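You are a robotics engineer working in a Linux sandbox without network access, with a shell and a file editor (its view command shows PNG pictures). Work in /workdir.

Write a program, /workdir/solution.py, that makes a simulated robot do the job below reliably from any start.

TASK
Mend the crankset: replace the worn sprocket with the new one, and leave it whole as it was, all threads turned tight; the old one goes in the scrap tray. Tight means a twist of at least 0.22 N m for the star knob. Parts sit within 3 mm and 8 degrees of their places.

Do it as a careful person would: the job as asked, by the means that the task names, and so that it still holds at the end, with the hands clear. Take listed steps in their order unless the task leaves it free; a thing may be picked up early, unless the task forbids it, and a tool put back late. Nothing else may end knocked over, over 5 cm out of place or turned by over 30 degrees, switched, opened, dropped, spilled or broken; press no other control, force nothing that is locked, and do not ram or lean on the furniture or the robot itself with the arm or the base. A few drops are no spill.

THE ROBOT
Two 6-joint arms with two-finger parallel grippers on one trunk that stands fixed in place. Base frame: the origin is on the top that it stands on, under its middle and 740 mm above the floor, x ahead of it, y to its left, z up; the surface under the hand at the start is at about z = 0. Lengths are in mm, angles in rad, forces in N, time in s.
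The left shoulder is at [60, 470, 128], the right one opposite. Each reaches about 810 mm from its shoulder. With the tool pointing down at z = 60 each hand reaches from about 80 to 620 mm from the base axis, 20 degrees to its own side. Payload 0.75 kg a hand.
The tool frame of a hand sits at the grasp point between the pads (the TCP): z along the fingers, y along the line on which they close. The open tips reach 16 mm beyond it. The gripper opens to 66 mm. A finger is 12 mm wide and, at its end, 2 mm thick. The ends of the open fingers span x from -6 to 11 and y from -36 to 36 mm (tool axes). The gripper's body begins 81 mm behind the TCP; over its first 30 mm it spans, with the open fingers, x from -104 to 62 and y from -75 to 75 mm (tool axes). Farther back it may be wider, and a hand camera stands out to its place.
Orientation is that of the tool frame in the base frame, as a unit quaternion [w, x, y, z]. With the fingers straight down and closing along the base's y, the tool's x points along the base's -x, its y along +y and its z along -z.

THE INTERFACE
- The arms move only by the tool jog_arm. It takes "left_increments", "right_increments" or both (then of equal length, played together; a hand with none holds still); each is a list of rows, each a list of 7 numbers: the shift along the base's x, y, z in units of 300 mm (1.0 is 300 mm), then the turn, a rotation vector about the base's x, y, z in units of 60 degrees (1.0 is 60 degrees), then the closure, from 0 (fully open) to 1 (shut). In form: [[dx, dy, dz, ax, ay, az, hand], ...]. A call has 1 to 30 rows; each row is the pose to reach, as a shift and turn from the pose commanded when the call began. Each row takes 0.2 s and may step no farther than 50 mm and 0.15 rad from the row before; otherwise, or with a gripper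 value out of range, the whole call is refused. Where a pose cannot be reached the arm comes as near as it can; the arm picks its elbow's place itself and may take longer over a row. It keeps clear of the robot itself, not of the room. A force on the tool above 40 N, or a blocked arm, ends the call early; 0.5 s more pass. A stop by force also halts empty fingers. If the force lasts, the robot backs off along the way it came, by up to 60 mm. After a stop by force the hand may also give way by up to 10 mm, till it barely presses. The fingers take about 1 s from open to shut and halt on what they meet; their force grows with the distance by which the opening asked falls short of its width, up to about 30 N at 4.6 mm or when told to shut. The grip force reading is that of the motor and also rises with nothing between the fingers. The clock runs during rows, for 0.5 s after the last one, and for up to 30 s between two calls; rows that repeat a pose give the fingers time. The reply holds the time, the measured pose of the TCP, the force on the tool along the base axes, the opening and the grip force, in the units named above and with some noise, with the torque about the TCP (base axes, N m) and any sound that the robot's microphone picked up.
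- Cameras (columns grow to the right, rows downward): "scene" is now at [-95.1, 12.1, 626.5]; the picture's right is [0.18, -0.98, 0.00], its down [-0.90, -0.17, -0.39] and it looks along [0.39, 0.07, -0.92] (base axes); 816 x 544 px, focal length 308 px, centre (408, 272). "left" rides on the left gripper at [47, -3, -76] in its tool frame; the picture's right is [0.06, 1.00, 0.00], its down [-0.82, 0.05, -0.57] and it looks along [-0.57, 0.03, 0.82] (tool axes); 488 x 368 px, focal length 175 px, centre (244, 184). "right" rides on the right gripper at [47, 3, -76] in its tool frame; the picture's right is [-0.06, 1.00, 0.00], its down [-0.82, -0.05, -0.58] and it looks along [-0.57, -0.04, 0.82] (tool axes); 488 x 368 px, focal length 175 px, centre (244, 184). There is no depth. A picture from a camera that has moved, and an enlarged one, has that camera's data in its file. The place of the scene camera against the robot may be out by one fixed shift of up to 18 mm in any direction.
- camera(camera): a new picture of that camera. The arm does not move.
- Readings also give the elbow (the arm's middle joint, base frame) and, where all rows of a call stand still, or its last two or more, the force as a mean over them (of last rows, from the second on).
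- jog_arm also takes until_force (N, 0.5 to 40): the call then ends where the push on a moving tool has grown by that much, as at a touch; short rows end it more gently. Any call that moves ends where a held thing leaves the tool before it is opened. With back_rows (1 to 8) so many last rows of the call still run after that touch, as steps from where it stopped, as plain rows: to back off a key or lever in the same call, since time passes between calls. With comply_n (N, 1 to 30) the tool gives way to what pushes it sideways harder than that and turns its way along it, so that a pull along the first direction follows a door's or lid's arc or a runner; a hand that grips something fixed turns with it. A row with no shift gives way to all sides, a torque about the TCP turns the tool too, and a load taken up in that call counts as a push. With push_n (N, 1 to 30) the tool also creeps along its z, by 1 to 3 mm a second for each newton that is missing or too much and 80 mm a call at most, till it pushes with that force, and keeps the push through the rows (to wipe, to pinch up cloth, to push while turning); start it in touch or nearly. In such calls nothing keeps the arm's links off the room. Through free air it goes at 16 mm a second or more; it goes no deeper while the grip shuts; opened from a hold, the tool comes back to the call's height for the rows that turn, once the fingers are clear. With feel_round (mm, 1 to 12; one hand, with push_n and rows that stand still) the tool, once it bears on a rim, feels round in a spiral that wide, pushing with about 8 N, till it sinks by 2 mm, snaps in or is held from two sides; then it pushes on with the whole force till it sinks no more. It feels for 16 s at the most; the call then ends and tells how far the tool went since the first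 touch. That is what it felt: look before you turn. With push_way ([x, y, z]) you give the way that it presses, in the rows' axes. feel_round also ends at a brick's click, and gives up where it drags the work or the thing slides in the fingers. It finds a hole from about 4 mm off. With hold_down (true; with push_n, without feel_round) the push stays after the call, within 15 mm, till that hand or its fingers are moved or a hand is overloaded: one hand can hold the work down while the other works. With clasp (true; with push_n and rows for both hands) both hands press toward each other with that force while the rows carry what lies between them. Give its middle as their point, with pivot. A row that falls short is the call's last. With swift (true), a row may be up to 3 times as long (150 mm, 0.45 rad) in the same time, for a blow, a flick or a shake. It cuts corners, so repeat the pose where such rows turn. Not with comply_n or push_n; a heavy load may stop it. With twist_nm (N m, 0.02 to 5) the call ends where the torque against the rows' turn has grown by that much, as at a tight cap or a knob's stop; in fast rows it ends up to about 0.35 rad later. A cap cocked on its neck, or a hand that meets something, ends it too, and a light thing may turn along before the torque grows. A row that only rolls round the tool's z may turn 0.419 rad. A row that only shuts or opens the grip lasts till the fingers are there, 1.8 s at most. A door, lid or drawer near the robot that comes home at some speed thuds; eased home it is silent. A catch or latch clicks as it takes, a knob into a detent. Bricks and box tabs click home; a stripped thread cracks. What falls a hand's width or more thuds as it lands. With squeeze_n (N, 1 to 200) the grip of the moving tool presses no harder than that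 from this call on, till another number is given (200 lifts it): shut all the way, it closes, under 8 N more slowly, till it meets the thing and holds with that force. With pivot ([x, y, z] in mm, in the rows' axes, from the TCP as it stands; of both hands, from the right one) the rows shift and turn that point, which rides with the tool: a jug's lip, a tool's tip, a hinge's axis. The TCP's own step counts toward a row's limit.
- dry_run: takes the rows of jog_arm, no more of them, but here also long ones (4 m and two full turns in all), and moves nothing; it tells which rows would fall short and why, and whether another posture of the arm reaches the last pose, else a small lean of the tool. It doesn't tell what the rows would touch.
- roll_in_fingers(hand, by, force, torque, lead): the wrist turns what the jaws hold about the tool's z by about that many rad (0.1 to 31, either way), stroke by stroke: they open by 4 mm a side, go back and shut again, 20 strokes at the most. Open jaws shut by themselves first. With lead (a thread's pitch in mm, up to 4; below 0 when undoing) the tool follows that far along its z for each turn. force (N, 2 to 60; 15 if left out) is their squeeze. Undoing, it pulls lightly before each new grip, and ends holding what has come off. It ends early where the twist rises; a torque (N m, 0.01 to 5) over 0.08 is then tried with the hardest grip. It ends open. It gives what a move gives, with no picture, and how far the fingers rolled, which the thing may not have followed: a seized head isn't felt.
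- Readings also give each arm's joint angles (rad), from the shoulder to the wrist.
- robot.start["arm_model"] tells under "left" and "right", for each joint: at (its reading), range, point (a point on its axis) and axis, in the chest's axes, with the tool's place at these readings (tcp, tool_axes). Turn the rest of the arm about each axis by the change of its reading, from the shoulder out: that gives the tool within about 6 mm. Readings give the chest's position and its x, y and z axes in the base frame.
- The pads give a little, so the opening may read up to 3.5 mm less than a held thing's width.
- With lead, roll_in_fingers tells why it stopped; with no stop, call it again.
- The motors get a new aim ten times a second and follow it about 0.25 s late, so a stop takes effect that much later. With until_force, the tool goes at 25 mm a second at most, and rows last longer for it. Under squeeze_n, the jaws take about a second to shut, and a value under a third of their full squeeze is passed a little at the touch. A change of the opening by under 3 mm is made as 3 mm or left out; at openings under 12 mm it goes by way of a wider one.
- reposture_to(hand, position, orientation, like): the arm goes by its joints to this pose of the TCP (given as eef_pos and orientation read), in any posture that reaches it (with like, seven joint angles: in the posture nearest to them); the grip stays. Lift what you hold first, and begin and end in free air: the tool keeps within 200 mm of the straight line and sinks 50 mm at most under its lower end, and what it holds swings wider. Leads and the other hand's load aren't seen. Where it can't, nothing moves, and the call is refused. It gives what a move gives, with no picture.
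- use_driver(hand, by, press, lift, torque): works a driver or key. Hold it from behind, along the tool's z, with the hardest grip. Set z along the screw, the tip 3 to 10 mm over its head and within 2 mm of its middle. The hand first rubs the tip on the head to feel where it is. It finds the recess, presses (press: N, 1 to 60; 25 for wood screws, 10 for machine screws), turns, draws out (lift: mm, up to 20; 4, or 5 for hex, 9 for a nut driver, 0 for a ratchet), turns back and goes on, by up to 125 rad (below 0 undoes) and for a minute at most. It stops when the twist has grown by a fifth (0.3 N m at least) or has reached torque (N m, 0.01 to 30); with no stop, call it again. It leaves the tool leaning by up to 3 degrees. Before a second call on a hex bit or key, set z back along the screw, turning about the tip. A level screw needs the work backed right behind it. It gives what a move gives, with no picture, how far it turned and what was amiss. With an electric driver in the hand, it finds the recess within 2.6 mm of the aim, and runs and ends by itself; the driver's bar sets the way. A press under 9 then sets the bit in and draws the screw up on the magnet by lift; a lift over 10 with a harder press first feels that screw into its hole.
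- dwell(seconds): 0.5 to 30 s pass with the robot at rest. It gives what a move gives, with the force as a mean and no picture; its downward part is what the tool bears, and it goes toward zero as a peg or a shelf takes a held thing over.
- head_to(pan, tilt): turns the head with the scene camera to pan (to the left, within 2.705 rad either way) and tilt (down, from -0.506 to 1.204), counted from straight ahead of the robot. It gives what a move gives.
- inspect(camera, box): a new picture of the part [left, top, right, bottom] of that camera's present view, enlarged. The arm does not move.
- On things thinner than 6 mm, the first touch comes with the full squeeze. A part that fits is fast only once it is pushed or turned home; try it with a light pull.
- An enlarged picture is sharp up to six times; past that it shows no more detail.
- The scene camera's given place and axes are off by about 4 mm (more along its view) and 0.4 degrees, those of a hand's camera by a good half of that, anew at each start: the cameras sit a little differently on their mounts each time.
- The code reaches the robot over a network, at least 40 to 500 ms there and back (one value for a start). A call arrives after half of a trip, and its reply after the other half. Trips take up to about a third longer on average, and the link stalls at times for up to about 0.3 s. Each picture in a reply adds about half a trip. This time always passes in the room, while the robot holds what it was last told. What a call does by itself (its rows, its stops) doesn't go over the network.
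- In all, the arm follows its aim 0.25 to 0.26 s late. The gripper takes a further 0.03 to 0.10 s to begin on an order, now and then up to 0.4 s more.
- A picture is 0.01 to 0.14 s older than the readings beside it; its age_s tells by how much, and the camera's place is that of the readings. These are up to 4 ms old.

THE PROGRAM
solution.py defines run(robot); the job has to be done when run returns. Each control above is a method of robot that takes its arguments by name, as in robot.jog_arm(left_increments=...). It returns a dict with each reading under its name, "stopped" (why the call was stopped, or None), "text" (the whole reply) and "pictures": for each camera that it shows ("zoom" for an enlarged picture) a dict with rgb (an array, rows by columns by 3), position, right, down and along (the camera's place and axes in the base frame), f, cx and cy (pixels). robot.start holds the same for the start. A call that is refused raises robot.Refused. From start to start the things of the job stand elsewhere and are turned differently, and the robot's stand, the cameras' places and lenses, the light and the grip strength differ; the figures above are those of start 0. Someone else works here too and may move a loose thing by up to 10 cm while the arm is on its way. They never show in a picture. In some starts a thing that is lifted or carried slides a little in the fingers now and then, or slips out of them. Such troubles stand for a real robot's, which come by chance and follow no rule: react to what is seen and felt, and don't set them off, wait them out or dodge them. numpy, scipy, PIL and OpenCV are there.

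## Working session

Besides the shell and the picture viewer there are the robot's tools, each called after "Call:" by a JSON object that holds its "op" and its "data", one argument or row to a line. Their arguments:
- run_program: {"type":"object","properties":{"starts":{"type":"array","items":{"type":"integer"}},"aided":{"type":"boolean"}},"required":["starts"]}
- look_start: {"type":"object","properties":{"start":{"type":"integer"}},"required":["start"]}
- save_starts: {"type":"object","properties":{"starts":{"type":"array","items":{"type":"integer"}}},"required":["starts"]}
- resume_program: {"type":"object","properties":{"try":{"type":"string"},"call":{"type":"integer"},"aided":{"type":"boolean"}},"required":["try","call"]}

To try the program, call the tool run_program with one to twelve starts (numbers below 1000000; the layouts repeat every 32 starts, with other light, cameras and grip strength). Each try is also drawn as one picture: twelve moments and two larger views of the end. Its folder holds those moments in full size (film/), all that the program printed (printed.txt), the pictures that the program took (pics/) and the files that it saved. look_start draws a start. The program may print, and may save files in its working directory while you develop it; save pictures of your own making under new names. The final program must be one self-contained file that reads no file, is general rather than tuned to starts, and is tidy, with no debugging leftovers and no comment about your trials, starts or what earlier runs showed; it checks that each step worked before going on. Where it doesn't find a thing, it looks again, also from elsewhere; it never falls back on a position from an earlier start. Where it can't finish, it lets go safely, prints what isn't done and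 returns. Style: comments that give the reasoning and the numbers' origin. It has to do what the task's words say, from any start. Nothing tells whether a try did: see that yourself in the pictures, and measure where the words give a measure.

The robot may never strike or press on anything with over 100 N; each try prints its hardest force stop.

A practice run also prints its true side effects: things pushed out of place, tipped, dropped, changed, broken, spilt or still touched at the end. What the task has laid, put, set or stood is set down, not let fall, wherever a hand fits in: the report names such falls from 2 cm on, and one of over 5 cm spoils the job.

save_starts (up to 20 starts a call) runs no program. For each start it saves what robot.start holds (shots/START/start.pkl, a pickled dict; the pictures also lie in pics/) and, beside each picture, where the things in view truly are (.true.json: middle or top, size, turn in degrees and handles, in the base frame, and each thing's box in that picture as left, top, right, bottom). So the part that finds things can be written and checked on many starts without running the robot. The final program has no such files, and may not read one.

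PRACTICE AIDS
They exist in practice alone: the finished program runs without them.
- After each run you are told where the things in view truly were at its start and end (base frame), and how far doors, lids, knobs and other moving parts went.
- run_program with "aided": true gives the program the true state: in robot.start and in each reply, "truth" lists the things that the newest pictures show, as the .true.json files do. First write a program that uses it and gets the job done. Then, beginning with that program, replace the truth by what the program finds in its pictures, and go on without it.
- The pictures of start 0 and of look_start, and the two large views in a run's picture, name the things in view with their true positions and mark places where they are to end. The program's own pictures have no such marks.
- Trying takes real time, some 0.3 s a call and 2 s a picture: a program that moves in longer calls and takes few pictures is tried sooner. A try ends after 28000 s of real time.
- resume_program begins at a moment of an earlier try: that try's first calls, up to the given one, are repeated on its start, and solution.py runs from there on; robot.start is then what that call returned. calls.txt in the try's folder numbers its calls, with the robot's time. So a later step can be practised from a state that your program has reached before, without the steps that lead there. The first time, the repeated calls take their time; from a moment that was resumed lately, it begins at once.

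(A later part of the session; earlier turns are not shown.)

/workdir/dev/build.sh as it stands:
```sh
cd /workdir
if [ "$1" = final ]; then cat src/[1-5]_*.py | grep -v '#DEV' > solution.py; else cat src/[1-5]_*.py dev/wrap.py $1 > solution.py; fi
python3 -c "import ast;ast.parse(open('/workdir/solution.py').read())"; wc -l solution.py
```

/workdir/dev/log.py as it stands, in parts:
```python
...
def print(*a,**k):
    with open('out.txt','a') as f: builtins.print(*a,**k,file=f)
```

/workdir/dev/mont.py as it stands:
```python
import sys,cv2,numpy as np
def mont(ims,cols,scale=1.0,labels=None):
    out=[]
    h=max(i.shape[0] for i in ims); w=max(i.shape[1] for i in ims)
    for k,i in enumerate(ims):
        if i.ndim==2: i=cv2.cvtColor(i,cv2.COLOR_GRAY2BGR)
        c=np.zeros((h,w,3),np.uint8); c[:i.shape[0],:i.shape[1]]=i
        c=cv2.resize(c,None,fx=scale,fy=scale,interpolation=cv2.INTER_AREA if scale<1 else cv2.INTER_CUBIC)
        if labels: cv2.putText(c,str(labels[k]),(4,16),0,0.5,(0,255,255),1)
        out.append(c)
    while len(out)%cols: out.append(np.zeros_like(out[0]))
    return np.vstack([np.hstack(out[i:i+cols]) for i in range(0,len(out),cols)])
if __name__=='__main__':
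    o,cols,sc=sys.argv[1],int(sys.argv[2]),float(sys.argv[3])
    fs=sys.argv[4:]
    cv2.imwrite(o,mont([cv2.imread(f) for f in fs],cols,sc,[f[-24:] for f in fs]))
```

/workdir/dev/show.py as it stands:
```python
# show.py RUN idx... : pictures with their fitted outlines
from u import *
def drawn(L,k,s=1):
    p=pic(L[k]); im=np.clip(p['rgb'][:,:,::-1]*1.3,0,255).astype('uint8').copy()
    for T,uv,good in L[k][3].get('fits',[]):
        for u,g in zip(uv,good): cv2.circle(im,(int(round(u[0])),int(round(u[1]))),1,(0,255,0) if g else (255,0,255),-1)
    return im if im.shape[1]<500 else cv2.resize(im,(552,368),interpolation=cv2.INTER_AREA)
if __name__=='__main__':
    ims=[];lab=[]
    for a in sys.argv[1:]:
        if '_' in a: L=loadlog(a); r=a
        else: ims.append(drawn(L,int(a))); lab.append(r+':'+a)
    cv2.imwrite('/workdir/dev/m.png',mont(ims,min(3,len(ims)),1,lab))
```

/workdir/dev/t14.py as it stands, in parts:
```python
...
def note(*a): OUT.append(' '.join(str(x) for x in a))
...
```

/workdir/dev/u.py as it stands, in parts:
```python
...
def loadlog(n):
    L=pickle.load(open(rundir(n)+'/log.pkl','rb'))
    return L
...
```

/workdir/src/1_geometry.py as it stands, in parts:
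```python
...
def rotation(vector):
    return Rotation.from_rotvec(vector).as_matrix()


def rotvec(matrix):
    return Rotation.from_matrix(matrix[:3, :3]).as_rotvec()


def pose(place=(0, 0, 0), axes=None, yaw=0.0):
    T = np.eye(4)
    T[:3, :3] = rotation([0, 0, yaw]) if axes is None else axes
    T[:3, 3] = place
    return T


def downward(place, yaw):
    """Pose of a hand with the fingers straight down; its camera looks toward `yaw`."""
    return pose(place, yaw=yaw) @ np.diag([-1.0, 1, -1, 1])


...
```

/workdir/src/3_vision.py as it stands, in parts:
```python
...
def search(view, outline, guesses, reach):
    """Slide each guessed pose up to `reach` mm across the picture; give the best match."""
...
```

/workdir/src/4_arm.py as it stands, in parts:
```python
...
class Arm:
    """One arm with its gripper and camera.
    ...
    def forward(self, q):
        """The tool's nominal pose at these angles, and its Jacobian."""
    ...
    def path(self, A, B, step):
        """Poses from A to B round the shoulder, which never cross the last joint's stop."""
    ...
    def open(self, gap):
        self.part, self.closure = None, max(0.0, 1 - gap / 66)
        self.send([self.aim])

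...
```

```bash
cd /workdir/dev && cat > t23.py <<'EOF'
from u import *
import re
for r in sys.argv[1:]:
    L=loadlog(r); print('##',r); n=0
    for i,e in enumerate(L):
        if e[0]=='jog_arm':
            t=[l for l in e[2]['text'].splitlines() if not re.match(r'(left_|right_|time_s|chest|head|truth)',l)]
            t=' | '.join(t)
            if re.sub(r'\d+','',t) not in ('',) and n<7 and len(t)>40: print(i,t[:330]); n+=1
EOF
python3 t23.py 14_28 14_29 14_30; python3 - <<'EOF'
import sys; sys.path.insert(0,'/workdir/dev')
from u import *
L=loadlog('14_30'); print(L[30][2]['text'][:300]); print([k for k in L[30][2] if not k.startswith(('left','right'))])
EOF
```

```text
## 14_28
6 left joints allow a turn about the tool's z of: [2.967, -2.967]
7 left joints allow a turn about the tool's z of: [4.538, -1.396]
8 left joints allow a turn about the tool's z of: [3.665, -2.443]
9 left joints allow a turn about the tool's z of: [3.665, -2.443]
10 left joints allow a turn about the tool's z of: [5.585, -0.349]
11 left joints allow a turn about the tool's z of: [5.585, -0.349]
12 left joints allow a turn about the tool's z of: [4.538, -1.396]
## 14_29
6 left joints allow a turn about the tool's z of: [3.316, -2.618]
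7 left joints allow a turn about the tool's z of: [4.189, -1.745]
8 left joints allow a turn about the tool's z of: [3.142, -2.793]
9 left joints allow a turn about the tool's z of: [3.142, -2.793]
10 left joints allow a turn about the tool's z of: [5.236, -0.698]
11 left joints allow a turn about the tool's z of: [5.236, -0.698]
12 left joints allow a turn about the tool's z of: [4.189, -1.745]
## 14_30
6 right joints allow a turn about the tool's z of: [2.618, -3.316]
7 right joints allow a turn about the tool's z of: [3.84, -2.094]
8 right joints allow a turn about the tool's z of: [4.887, -1.047]
9 right joints allow a turn about the tool's z of: [3.84, -2.094]
10 right joints allow a turn about the tool's z of: [3.84, -2.094]
11 right joints allow a turn about the tool's z of: [5.76, -0.175]
12 right joints allow a turn about the tool's z of: [5.76, -0.175]
time_s: 68.2
left_eef_pos: [396.3, 470.7, 279.9]
left_orientation: [-0.005, 0.001, 1.0, -0.001]
left_wrist_force: [1.1, -0.1, 2.4]
left_mean force: [1.94, -0.28, 2.27]
left_wrist_torque: [-0.03, 0.08, 0.01]
left_finger_gap: 65.9
left_finger_force: 0.0
left_joint angles: [-0.003, -0.056, 0.0, 1.464, 
['stopped', 'text', 'time_s', 'chest position', 'chest axes', 'head pan, tilt', 'truth', 'pictures']
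```

```bash
cd /workdir/dev && sed -i "s/(left_|right_|time_s|chest|head|truth)/(left_|right_|time_s|chest|head|truth|left joints allow|right joints allow)/" t23.py && python3 t23.py 14_28 14_29 14_30; python3 - <<'EOF'
import sys; sys.path.insert(0,'/workdir/dev')
from u import *
for r,s,rg in (('14_30','right',range(148,156)),('14_28','left',range(147,155)),('14_29','left',range(364,372))):
    L=loadlog(r); print(r)
    for i in rg:
        e=L[i]
        if e[0]=='jog_arm': print(i,len(e[1][s+'_increments']),e[2][s+'_eef_pos'],e[2][s+'_joint angles'],e[2]['time_s'])
print(L[0][2]['arm_model']['left']['range'])
EOF
```

```text
## 14_28
150 left hand out of reach, approached as far as the arm can: row 11 (row 11: joint 6 at its end (1 is at the shoulder); short by 4.0 mm and 0.017 rad)
153 left hand out of reach, approached as far as the arm can: row 26 (row 26: joint 6 at its end (1 is at the shoulder); short by 3.0 mm and 0.14 rad)
162 left hand out of reach, approached as far as the arm can: row 2 (row 2: joint 5 at its end (1 is at the shoulder); short by 30.0 mm and 0.017 rad)
164 left hand out of reach, approached as far as the arm can: row 1 (row 1: joint 5 at its end (1 is at the shoulder); short by 19.0 mm and 0.087 rad)
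167 left hand out of reach, approached as far as the arm can: row 4 (row 4: joint 6 at its end (1 is at the shoulder); short by 4.0 mm and 0.017 rad)
205 stopped in row 10 (left hand): the held thing left the tool; the commanded pose is now the measured one
## 14_29
370 left hand out of reach, approached as far as the arm can: row 2 (row 2: the arm would meet the robot's body; short by 3.0 mm and 0.0 rad)
## 14_30
151 right hand out of reach, approached as far as the arm can: row 11 (row 11: joint 6 at its end (1 is at the shoulder); short by 2.0 mm and 0.14 rad)
162 right hand out of reach, approached as far as the arm can: row 2 (row 2: joint 5, 6 at its end (1 is at the shoulder); short by 36.0 mm and 0.017 rad)
163 right hand out of reach, approached as far as the arm can: row 1 (row 1: joint 5, 6 at its end (1 is at the shoulder); short by 27.0 mm and 0.035 rad)
165 right hand out of reach, approached as far as the arm can: row 1 (row 1: joint 5, 6 at its end (1 is at the shoulder); short by 37.0 mm and 0.087 rad)
167 right hand out of reach, approached as far as the arm can: row 1 (row 1: joint 5 at its end (1 is at the shoulder); short by 49.0 mm and 0.017 rad)
168 right hand out of reach, approached as far as the arm can: row 23 (row 23: joint 6 at its end (1 is at the shoulder); short by 6.0 mm and 0.017 rad)
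169 right hand out of reach, approached as far as the arm can: row 9 (row 9: joint 6 at its end (1 is at the shoulder); short by 7.0 mm and 0.017 rad)
14_30
148 13 [108.2, -249.1, 146.6] [1.363, -0.375, 0.0, 2.225, -0.007, 1.33, -1.742] 287.8
149 21 [170.5, -269.8, 208.0] [1.077, -0.407, 0.0, 2.042, -0.012, 1.541, -0.03] 292.9
150 21 [237.9, -320.6, 207.3] [0.709, -0.394, 0.0, 2.035, -0.012, 1.534, 2.072] 297.9
151 21 [262.4, -354.4, 207.4] [0.527, -0.391, 0.0, 2.032, -0.009, 1.534, 3.051] 300.9
153 18 [268.8, -349.7, 278.1] [0.532, -0.337, 0.0, 1.752, -0.012, 1.789, 2.99] 306.0
154 18 [261.6, -354.6, 186.2] [0.534, -0.36, 0.0, 2.079, -0.016, 1.494, 3.06] 310.3
155 3 [262.7, -356.5, 185.0] [0.522, -0.36, 0.0, 2.082, -0.012, 1.489, 3.056] 311.7
14_28
147 3 [100.4, 189.4, 103.2] [1.424, -0.157, 0.0, 2.18, 0.007, 1.112, 1.377] 251.1
148 2 [100.3, 189.1, 103.2] [1.424, -0.157, 0.0, 2.18, 0.009, 1.11, 1.377] 252.5
149 13 [98.8, 190.5, 143.9] [1.428, -0.209, 0.0, 2.086, 0.007, 1.265, 1.384] 255.6
150 19 [-50.1, 274.4, 143.9] [2.073, -0.414, 0.0, 2.264, 0.01, 1.279, 3.044] 258.5
152 29 [-48.5, 276.9, 185.5] [2.087, -0.433, 0.0, 2.138, -0.007, 1.457, -0.15] 265.2
153 28 [-50.7, 280.4, 130.0] [2.108, -0.412, 0.0, 2.313, -0.01, 1.236, -3.049] 271.0
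154 3 [-50.7, 280.4, 130.0] [2.108, -0.412, 0.0, 2.313, -0.01, 1.236, -3.049] 272.1
14_29
364 24 [124.8, 312.7, 317.3] [1.264, -0.538, 0.0, 1.768, -0.075, 1.963, 0.66] 576.0
365 23 [36.5, 332.7, 71.1] [1.838, -0.579, 0.0, 2.642, -0.075, 1.138, 0.056] 581.2
367 5 [37.0, 336.9, 47.7] [1.831, -0.529, 0.0, 2.704, -0.07, 1.03, 0.049] 583.1
368 3 [36.9, 336.7, 47.2] [1.831, -0.525, 0.0, 2.704, -0.07, 1.028, 0.051] 584.3
369 3 [36.6, 335.7, 46.0] [1.831, -0.518, 0.0, 2.705, -0.07, 1.019, 0.051] 585.5
370 7 [36.9, 336.5, 37.9] [1.831, -0.489, 0.0, 2.719, -0.072, 0.981, 0.051] 586.5
371 3 [36.8, 336.5, 37.6] [1.831, -0.489, 0.0, 2.721, -0.072, 0.977, 0.047] 587.7
[[-3.05433, 3.05433], [-1.81514, 1.22173], [0.0, 0.0], [0.03491, 3.10669], [-3.05433, 3.05433], [-1.8326, 2.19911], [-3.05433, 3.05433]]
```

```bash
cd /workdir/dev && cat > x_map.py <<'EOF'

import re
def run0(robot):
    arm=Arm(robot,'left'); start=arm.forward(arm.q)[0]
    def probe(poses):
        rows=[np.r_[(T[:3,3]-start[:3,3])/300,rotvec(T[:3,:3]@start[:3,:3].T)*3/np.pi,0.1].tolist() for T in poses]
        t=robot.dry_run(left_increments=rows)['text']
        return t
    first=True
    for z in (20,60):
      for b in (-150,-120,-90,-60,-30):
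        o=[]
        for roll,lean in ((0,0),(1.57,0),(2.7,0),(0,.25),(0,-.25)):
            rs=np.arange(200,80,-5)
            t=probe([pose([*arm.shoulder[:2],0],yaw=np.radians(b))@pose([r,0,z],rotation([0,lean,0]))@downward([0,0,0],roll) for r in rs])
            if first: note(t[:1500]); first=False
            m=re.search(r'rows? (\d+)',t); o.append(int(rs[int(m.group(1))-1]) if m else 0)
        note('base',z,b,o)
    for z in (20,120,250):
      for b in (0,45,90,120):
        o=[]
        for roll in (0,1.57,-1.57,3.1):
            rs=np.arange(170,25,-5)
            t=probe([pose(yaw=np.radians(b))@downward([r,0,z],roll) for r in rs])
            m=re.search(r'rows? (\d+)',t); o.append((int(rs[int(m.group(1))-1]),'B' if 'body' in t else '-') if m else 0)
        note('pole',z,b,o)
EOF
bash build.sh dev/x_map.py
```

```text
1706 solution.py
```

Call:
{"op": "run_program", "data": {
  "starts": [29],
  "aided": true
}}

```text
start 29: the program ran to its end; ended at 7 s after 98 calls; force stops 0; side effects: none; picture: runs/015_start29/film.png
truly, at the start (base frame, mm): new sprocket middle [172.0, 66.0, 11.0], turned 40.0 degrees; shaft spacer middle [150.0, 240.0, 80.0], turned 90.0 degrees; crank arm middle [198.0, 240.0, 122.0], turned 0.0 degrees; star knob middle [150.0, 240.0, 119.0], turned 90.0 degrees; worn sprocket middle [150.0, 240.0, 61.0], turned 90.0 degrees; scrap tray top [170.0, -160.0, 4.0], turned 90.0 degrees
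truly, at the end (base frame, mm): new sprocket middle [172.0, 66.0, 11.0], turned 40.0 degrees; shaft spacer middle [150.0, 240.0, 80.0], turned 90.0 degrees; crank arm middle [198.0, 240.0, 122.0], turned 0.0 degrees; star knob middle [150.0, 240.0, 119.0], turned 90.0 degrees; worn sprocket middle [150.0, 240.0, 61.0], turned 90.0 degrees; scrap tray top [170.0, -160.0, 4.0], turned 90.0 degrees
calls 99 time 0.0 cpu 0
```

```bash
cd /workdir && bash dev/build.sh; cut -c1-700 runs/015_*/out.txt
```

```text
1680 solution.py
1 left hand would fall short: row 1, 2, 3, 4, 5, 6, 7, 8, 9, 10, 11, 12, 13, 14, 15, 16, 17, 18, 19, 20, 21, 22, 23, 24 (row 1: the arm would meet the robot's body; short by 154.0 mm and 0.838 rad; no clear posture reaches the last pose from here)
5 base 20 -150 [200, 200, 200, 200, 200]
10 base 20 -120 [130, 200, 200, 115, 190]
15 base 20 -90 [130, 165, 150, 120, 185]
20 base 20 -60 [135, 170, 140, 120, 185]
25 base 20 -30 [130, 170, 150, 120, 190]
30 base 60 -150 [200, 200, 200, 200, 200]
35 base 60 -120 [120, 160, 135, 115, 130]
40 base 60 -90 [120, 155, 140, 120, 125]
45 base 60 -60 [120, 160, 130, 120, 130]
50 base 60 -30 [120, 160, 135, 120, 125]
54 pole 20 0 [(75, 'B'), (100, 'B'), (100, 'B'), (170, '-')]
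58 pole 20 45 [(85, 'B'), (170, '-'), (100, 'B'), (115, 'B')]
62 pole 20 90 [(170, '-'), (170, '-'), (100, 'B'), (125, 'B')]
66 pole 20 120 [(170, '-'), (100, 'B'), (100, 'B'), (135, 'B')]
70 pole 120 0 [(40, 'B'), (85, '-'), (55, 'B'), (170, '-')]
74 pole 120 45 [(35, 'B'), (170, '-'), (60, 'B'), (85, 'B')]
78 pole 120 90 [(170, '-'), (170, '-'), (80, 'B'), (105, 'B')]
82 pole 120 120 [(170, '-'), (105, 'B'), (100, 'B'), (140, 'B')]
86 pole 250 0 [0, (85, '-'), 0, (170, '-')]
90 pole 250 45 [0, (170, '-'), 0, 0]
94 pole 250 90 [(170, '-'), (170, '-'), 0, (35, 'B')]
98 pole 250 120 [(170, '-'), (85, 'B'), (65, 'B'), (75, 'B')]
```

```bash
cd /workdir/dev && cat > gz.py <<'EOF'
import sys,glob,re,numpy as np
def nums(s): return [float(x) for x in re.findall(r'-?\d+\.?\d*',s)]
R={}
for run in sys.argv[1:]:
  for d in sorted(glob.glob(f'/workdir/runs/{int(run):03d}_*')):
    fresh=False
    for l in open(d+'/out.txt'):
        w=l.split()
        if len(w)<2: continue
        br=re.findall(r'\[([^\]]*)\]',l)
        if w[1]=='==': step=w[2]
        if w[1]=='shut': fresh=True
        if w[1]=='grip' and fresh: R.setdefault((step,w[2]),[]).append(nums(br[1])[2]); fresh=False
for k,v in R.items(): print(k,len(v),np.percentile(v,[0,10,50,90,100]).round(1))
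EOF
python3 gz.py 12 13 14; python3 show.py 14_28 215 14_29 449 487 14_19 177; python3 - <<'EOF'
import sys; sys.path.insert(0,'/workdir/dev')
from u import *
L=loadlog('15'); 
for i in (11,14,83): print({k:v for k,v in L[i][2].items()})
EOF
```

```text
('remove', 'star') 32 [19.2 20.4 21.3 23.  24.3]
('remove', 'crank') 32 [13.4 14.5 16.  16.9 17.8]
('remove', 'spacer') 29 [15.3 15.9 16.9 18.  20.1]
('remove', 'worn') 29 [19.3 19.6 20.5 22.9 27.1]
('fit', 'new') 29 [19.1 20.3 22.  24.2 27. ]
('fit', 'spacer') 33 [16.4 16.9 18.3 19.6 20.1]
('fit', 'crank') 35 [14.5 15.8 17.3 18.3 20.4]
('fit', 'star') 28 [19.4 20.2 21.6 22.3 38.9]
('scrap', 'worn') 30 [20.6 20.9 22.8 25.6 30.8]
{'stopped': None, 'text': "left hand would fall short: row 15, 16, 17, 18, 19, 20, 21, 22, 23, 24 (row 15: the arm would meet the robot's body; short by 7.0 mm and 0.0 rad; no clear posture reaches the last pose from here)", 'left hand would fall short': "row 15, 16, 17, 18, 19, 20, 21, 22, 23, 24 (row 15: the arm would meet the robot's body; short by 7.0 mm and 0.0 rad; no clear posture reaches the last pose from here)", 'truth': [{'name': 'new sprocket', 'centre': [172.0, 66.0, 11.0], 'size': [102.0, 102.0, 21.0], 'yaw': 40.0, 'tilt': 0, 'foot_top_z': [0.0, 21.0]}, {'name': 'shaft spacer', 'centre': [150.0, 240.0, 80.0], 'size': [26.0, 26.0, 18.0], 'yaw': 90.0, 'tilt': 0, 'foot_top_z': [71.0, 89.0]}, {'name': 'crank arm', 'centre': [198.0, 240.0, 122.0], 'size': [124.0, 28.0, 66.0], 'yaw': 0.0, 'tilt': 0, 'foot_top_z': [89.0, 155.0]}, {'name': 'star knob', 'centre': [150.0, 240.0, 119.0], 'size': [42.0, 42.0, 28.0], 'yaw': 90.0, 'tilt': 0, 'foot_top_z': [105.0, 133.0]}, {'name': 'worn sprocket', 'centre': [150.0, 240.0, 61.0], 'size': [102.0, 102.0, 21.0], 'yaw': 90.0, 'tilt': 0, 'foot_top_z':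 [50.0, 71.0]}, {'name': 'scrap tray', 'top': [170.0, -160.0, 4.0], 'size': [150.0, 140.0], 'yaw': 90.0}], 'pictures': {}}
{'stopped': None, 'text': "left hand would fall short: row 17, 18, 19, 20, 21, 22, 23, 24 (row 17: the arm would meet the robot's body; short by 3.0 mm and 0.0 rad; no clear posture reaches the last pose from here)", 'left hand would fall short': "row 17, 18, 19, 20, 21, 22, 23, 24 (row 17: the arm would meet the robot's body; short by 3.0 mm and 0.0 rad; no clear posture reaches the last pose from here)", 'truth': [{'name': 'new sprocket', 'centre': [172.0, 66.0, 11.0], 'size': [102.0, 102.0, 21.0], 'yaw': 40.0, 'tilt': 0, 'foot_top_z': [0.0, 21.0]}, {'name': 'shaft spacer', 'centre': [150.0, 240.0, 80.0], 'size': [26.0, 26.0, 18.0], 'yaw': 90.0, 'tilt': 0, 'foot_top_z': [71.0, 89.0]}, {'name': 'crank arm', 'centre': [198.0, 240.0, 122.0], 'size': [124.0, 28.0, 66.0], 'yaw': 0.0, 'tilt': 0, 'foot_top_z': [89.0, 155.0]}, {'name': 'star knob', 'centre': [150.0, 240.0, 119.0], 'size': [42.0, 42.0, 28.0], 'yaw': 90.0, 'tilt': 0, 'foot_top_z': [105.0, 133.0]}, {'name': 'worn sprocket', 'centre': [150.0, 240.0, 61.0], 'size': [102.0, 102.0, 21.0], 'yaw': 90.0, 'tilt': 0, 'foot_top_z': [50.0, 71.0]}, {'name': 'scrap tray', 'top': [170.0, -160.0, 4.0], 'size': [150.0, 140.0], 'yaw': 90.0}], 'pictures': {}}
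{'stopped': None, 'text': 'every row is in reach', 'every row is in reach': '', 'truth': [{'name': 'new sprocket', 'centre': [172.0, 66.0, 11.0], 'size': [102.0, 102.0, 21.0], 'yaw': 40.0, 'tilt': 0, 'foot_top_z': [0.0, 21.0]}, {'name': 'shaft spacer', 'centre': [150.0, 240.0, 80.0], 'size': [26.0, 26.0, 18.0], 'yaw': 90.0, 'tilt': 0, 'foot_top_z': [71.0, 89.0]}, {'name': 'crank arm', 'centre': [198.0, 240.0, 122.0], 'size': [124.0, 28.0, 66.0], 'yaw': 0.0, 'tilt': 0, 'foot_top_z': [89.0, 155.0]}, {'name': 'star knob', 'centre': [150.0, 240.0, 119.0], 'size': [42.0, 42.0, 28.0], 'yaw': 90.0, 'tilt': 0, 'foot_top_z': [105.0, 133.0]}, {'name': 'worn sprocket', 'centre': [150.0, 240.0, 61.0], 'size': [102.0, 102.0, 21.0], 'yaw': 90.0, 'tilt': 0, 'foot_top_z': [50.0, 71.0]}, {'name': 'scrap tray', 'top': [170.0, -160.0, 4.0], 'size': [150.0, 140.0], 'yaw': 90.0}], 'pictures': {}}
```

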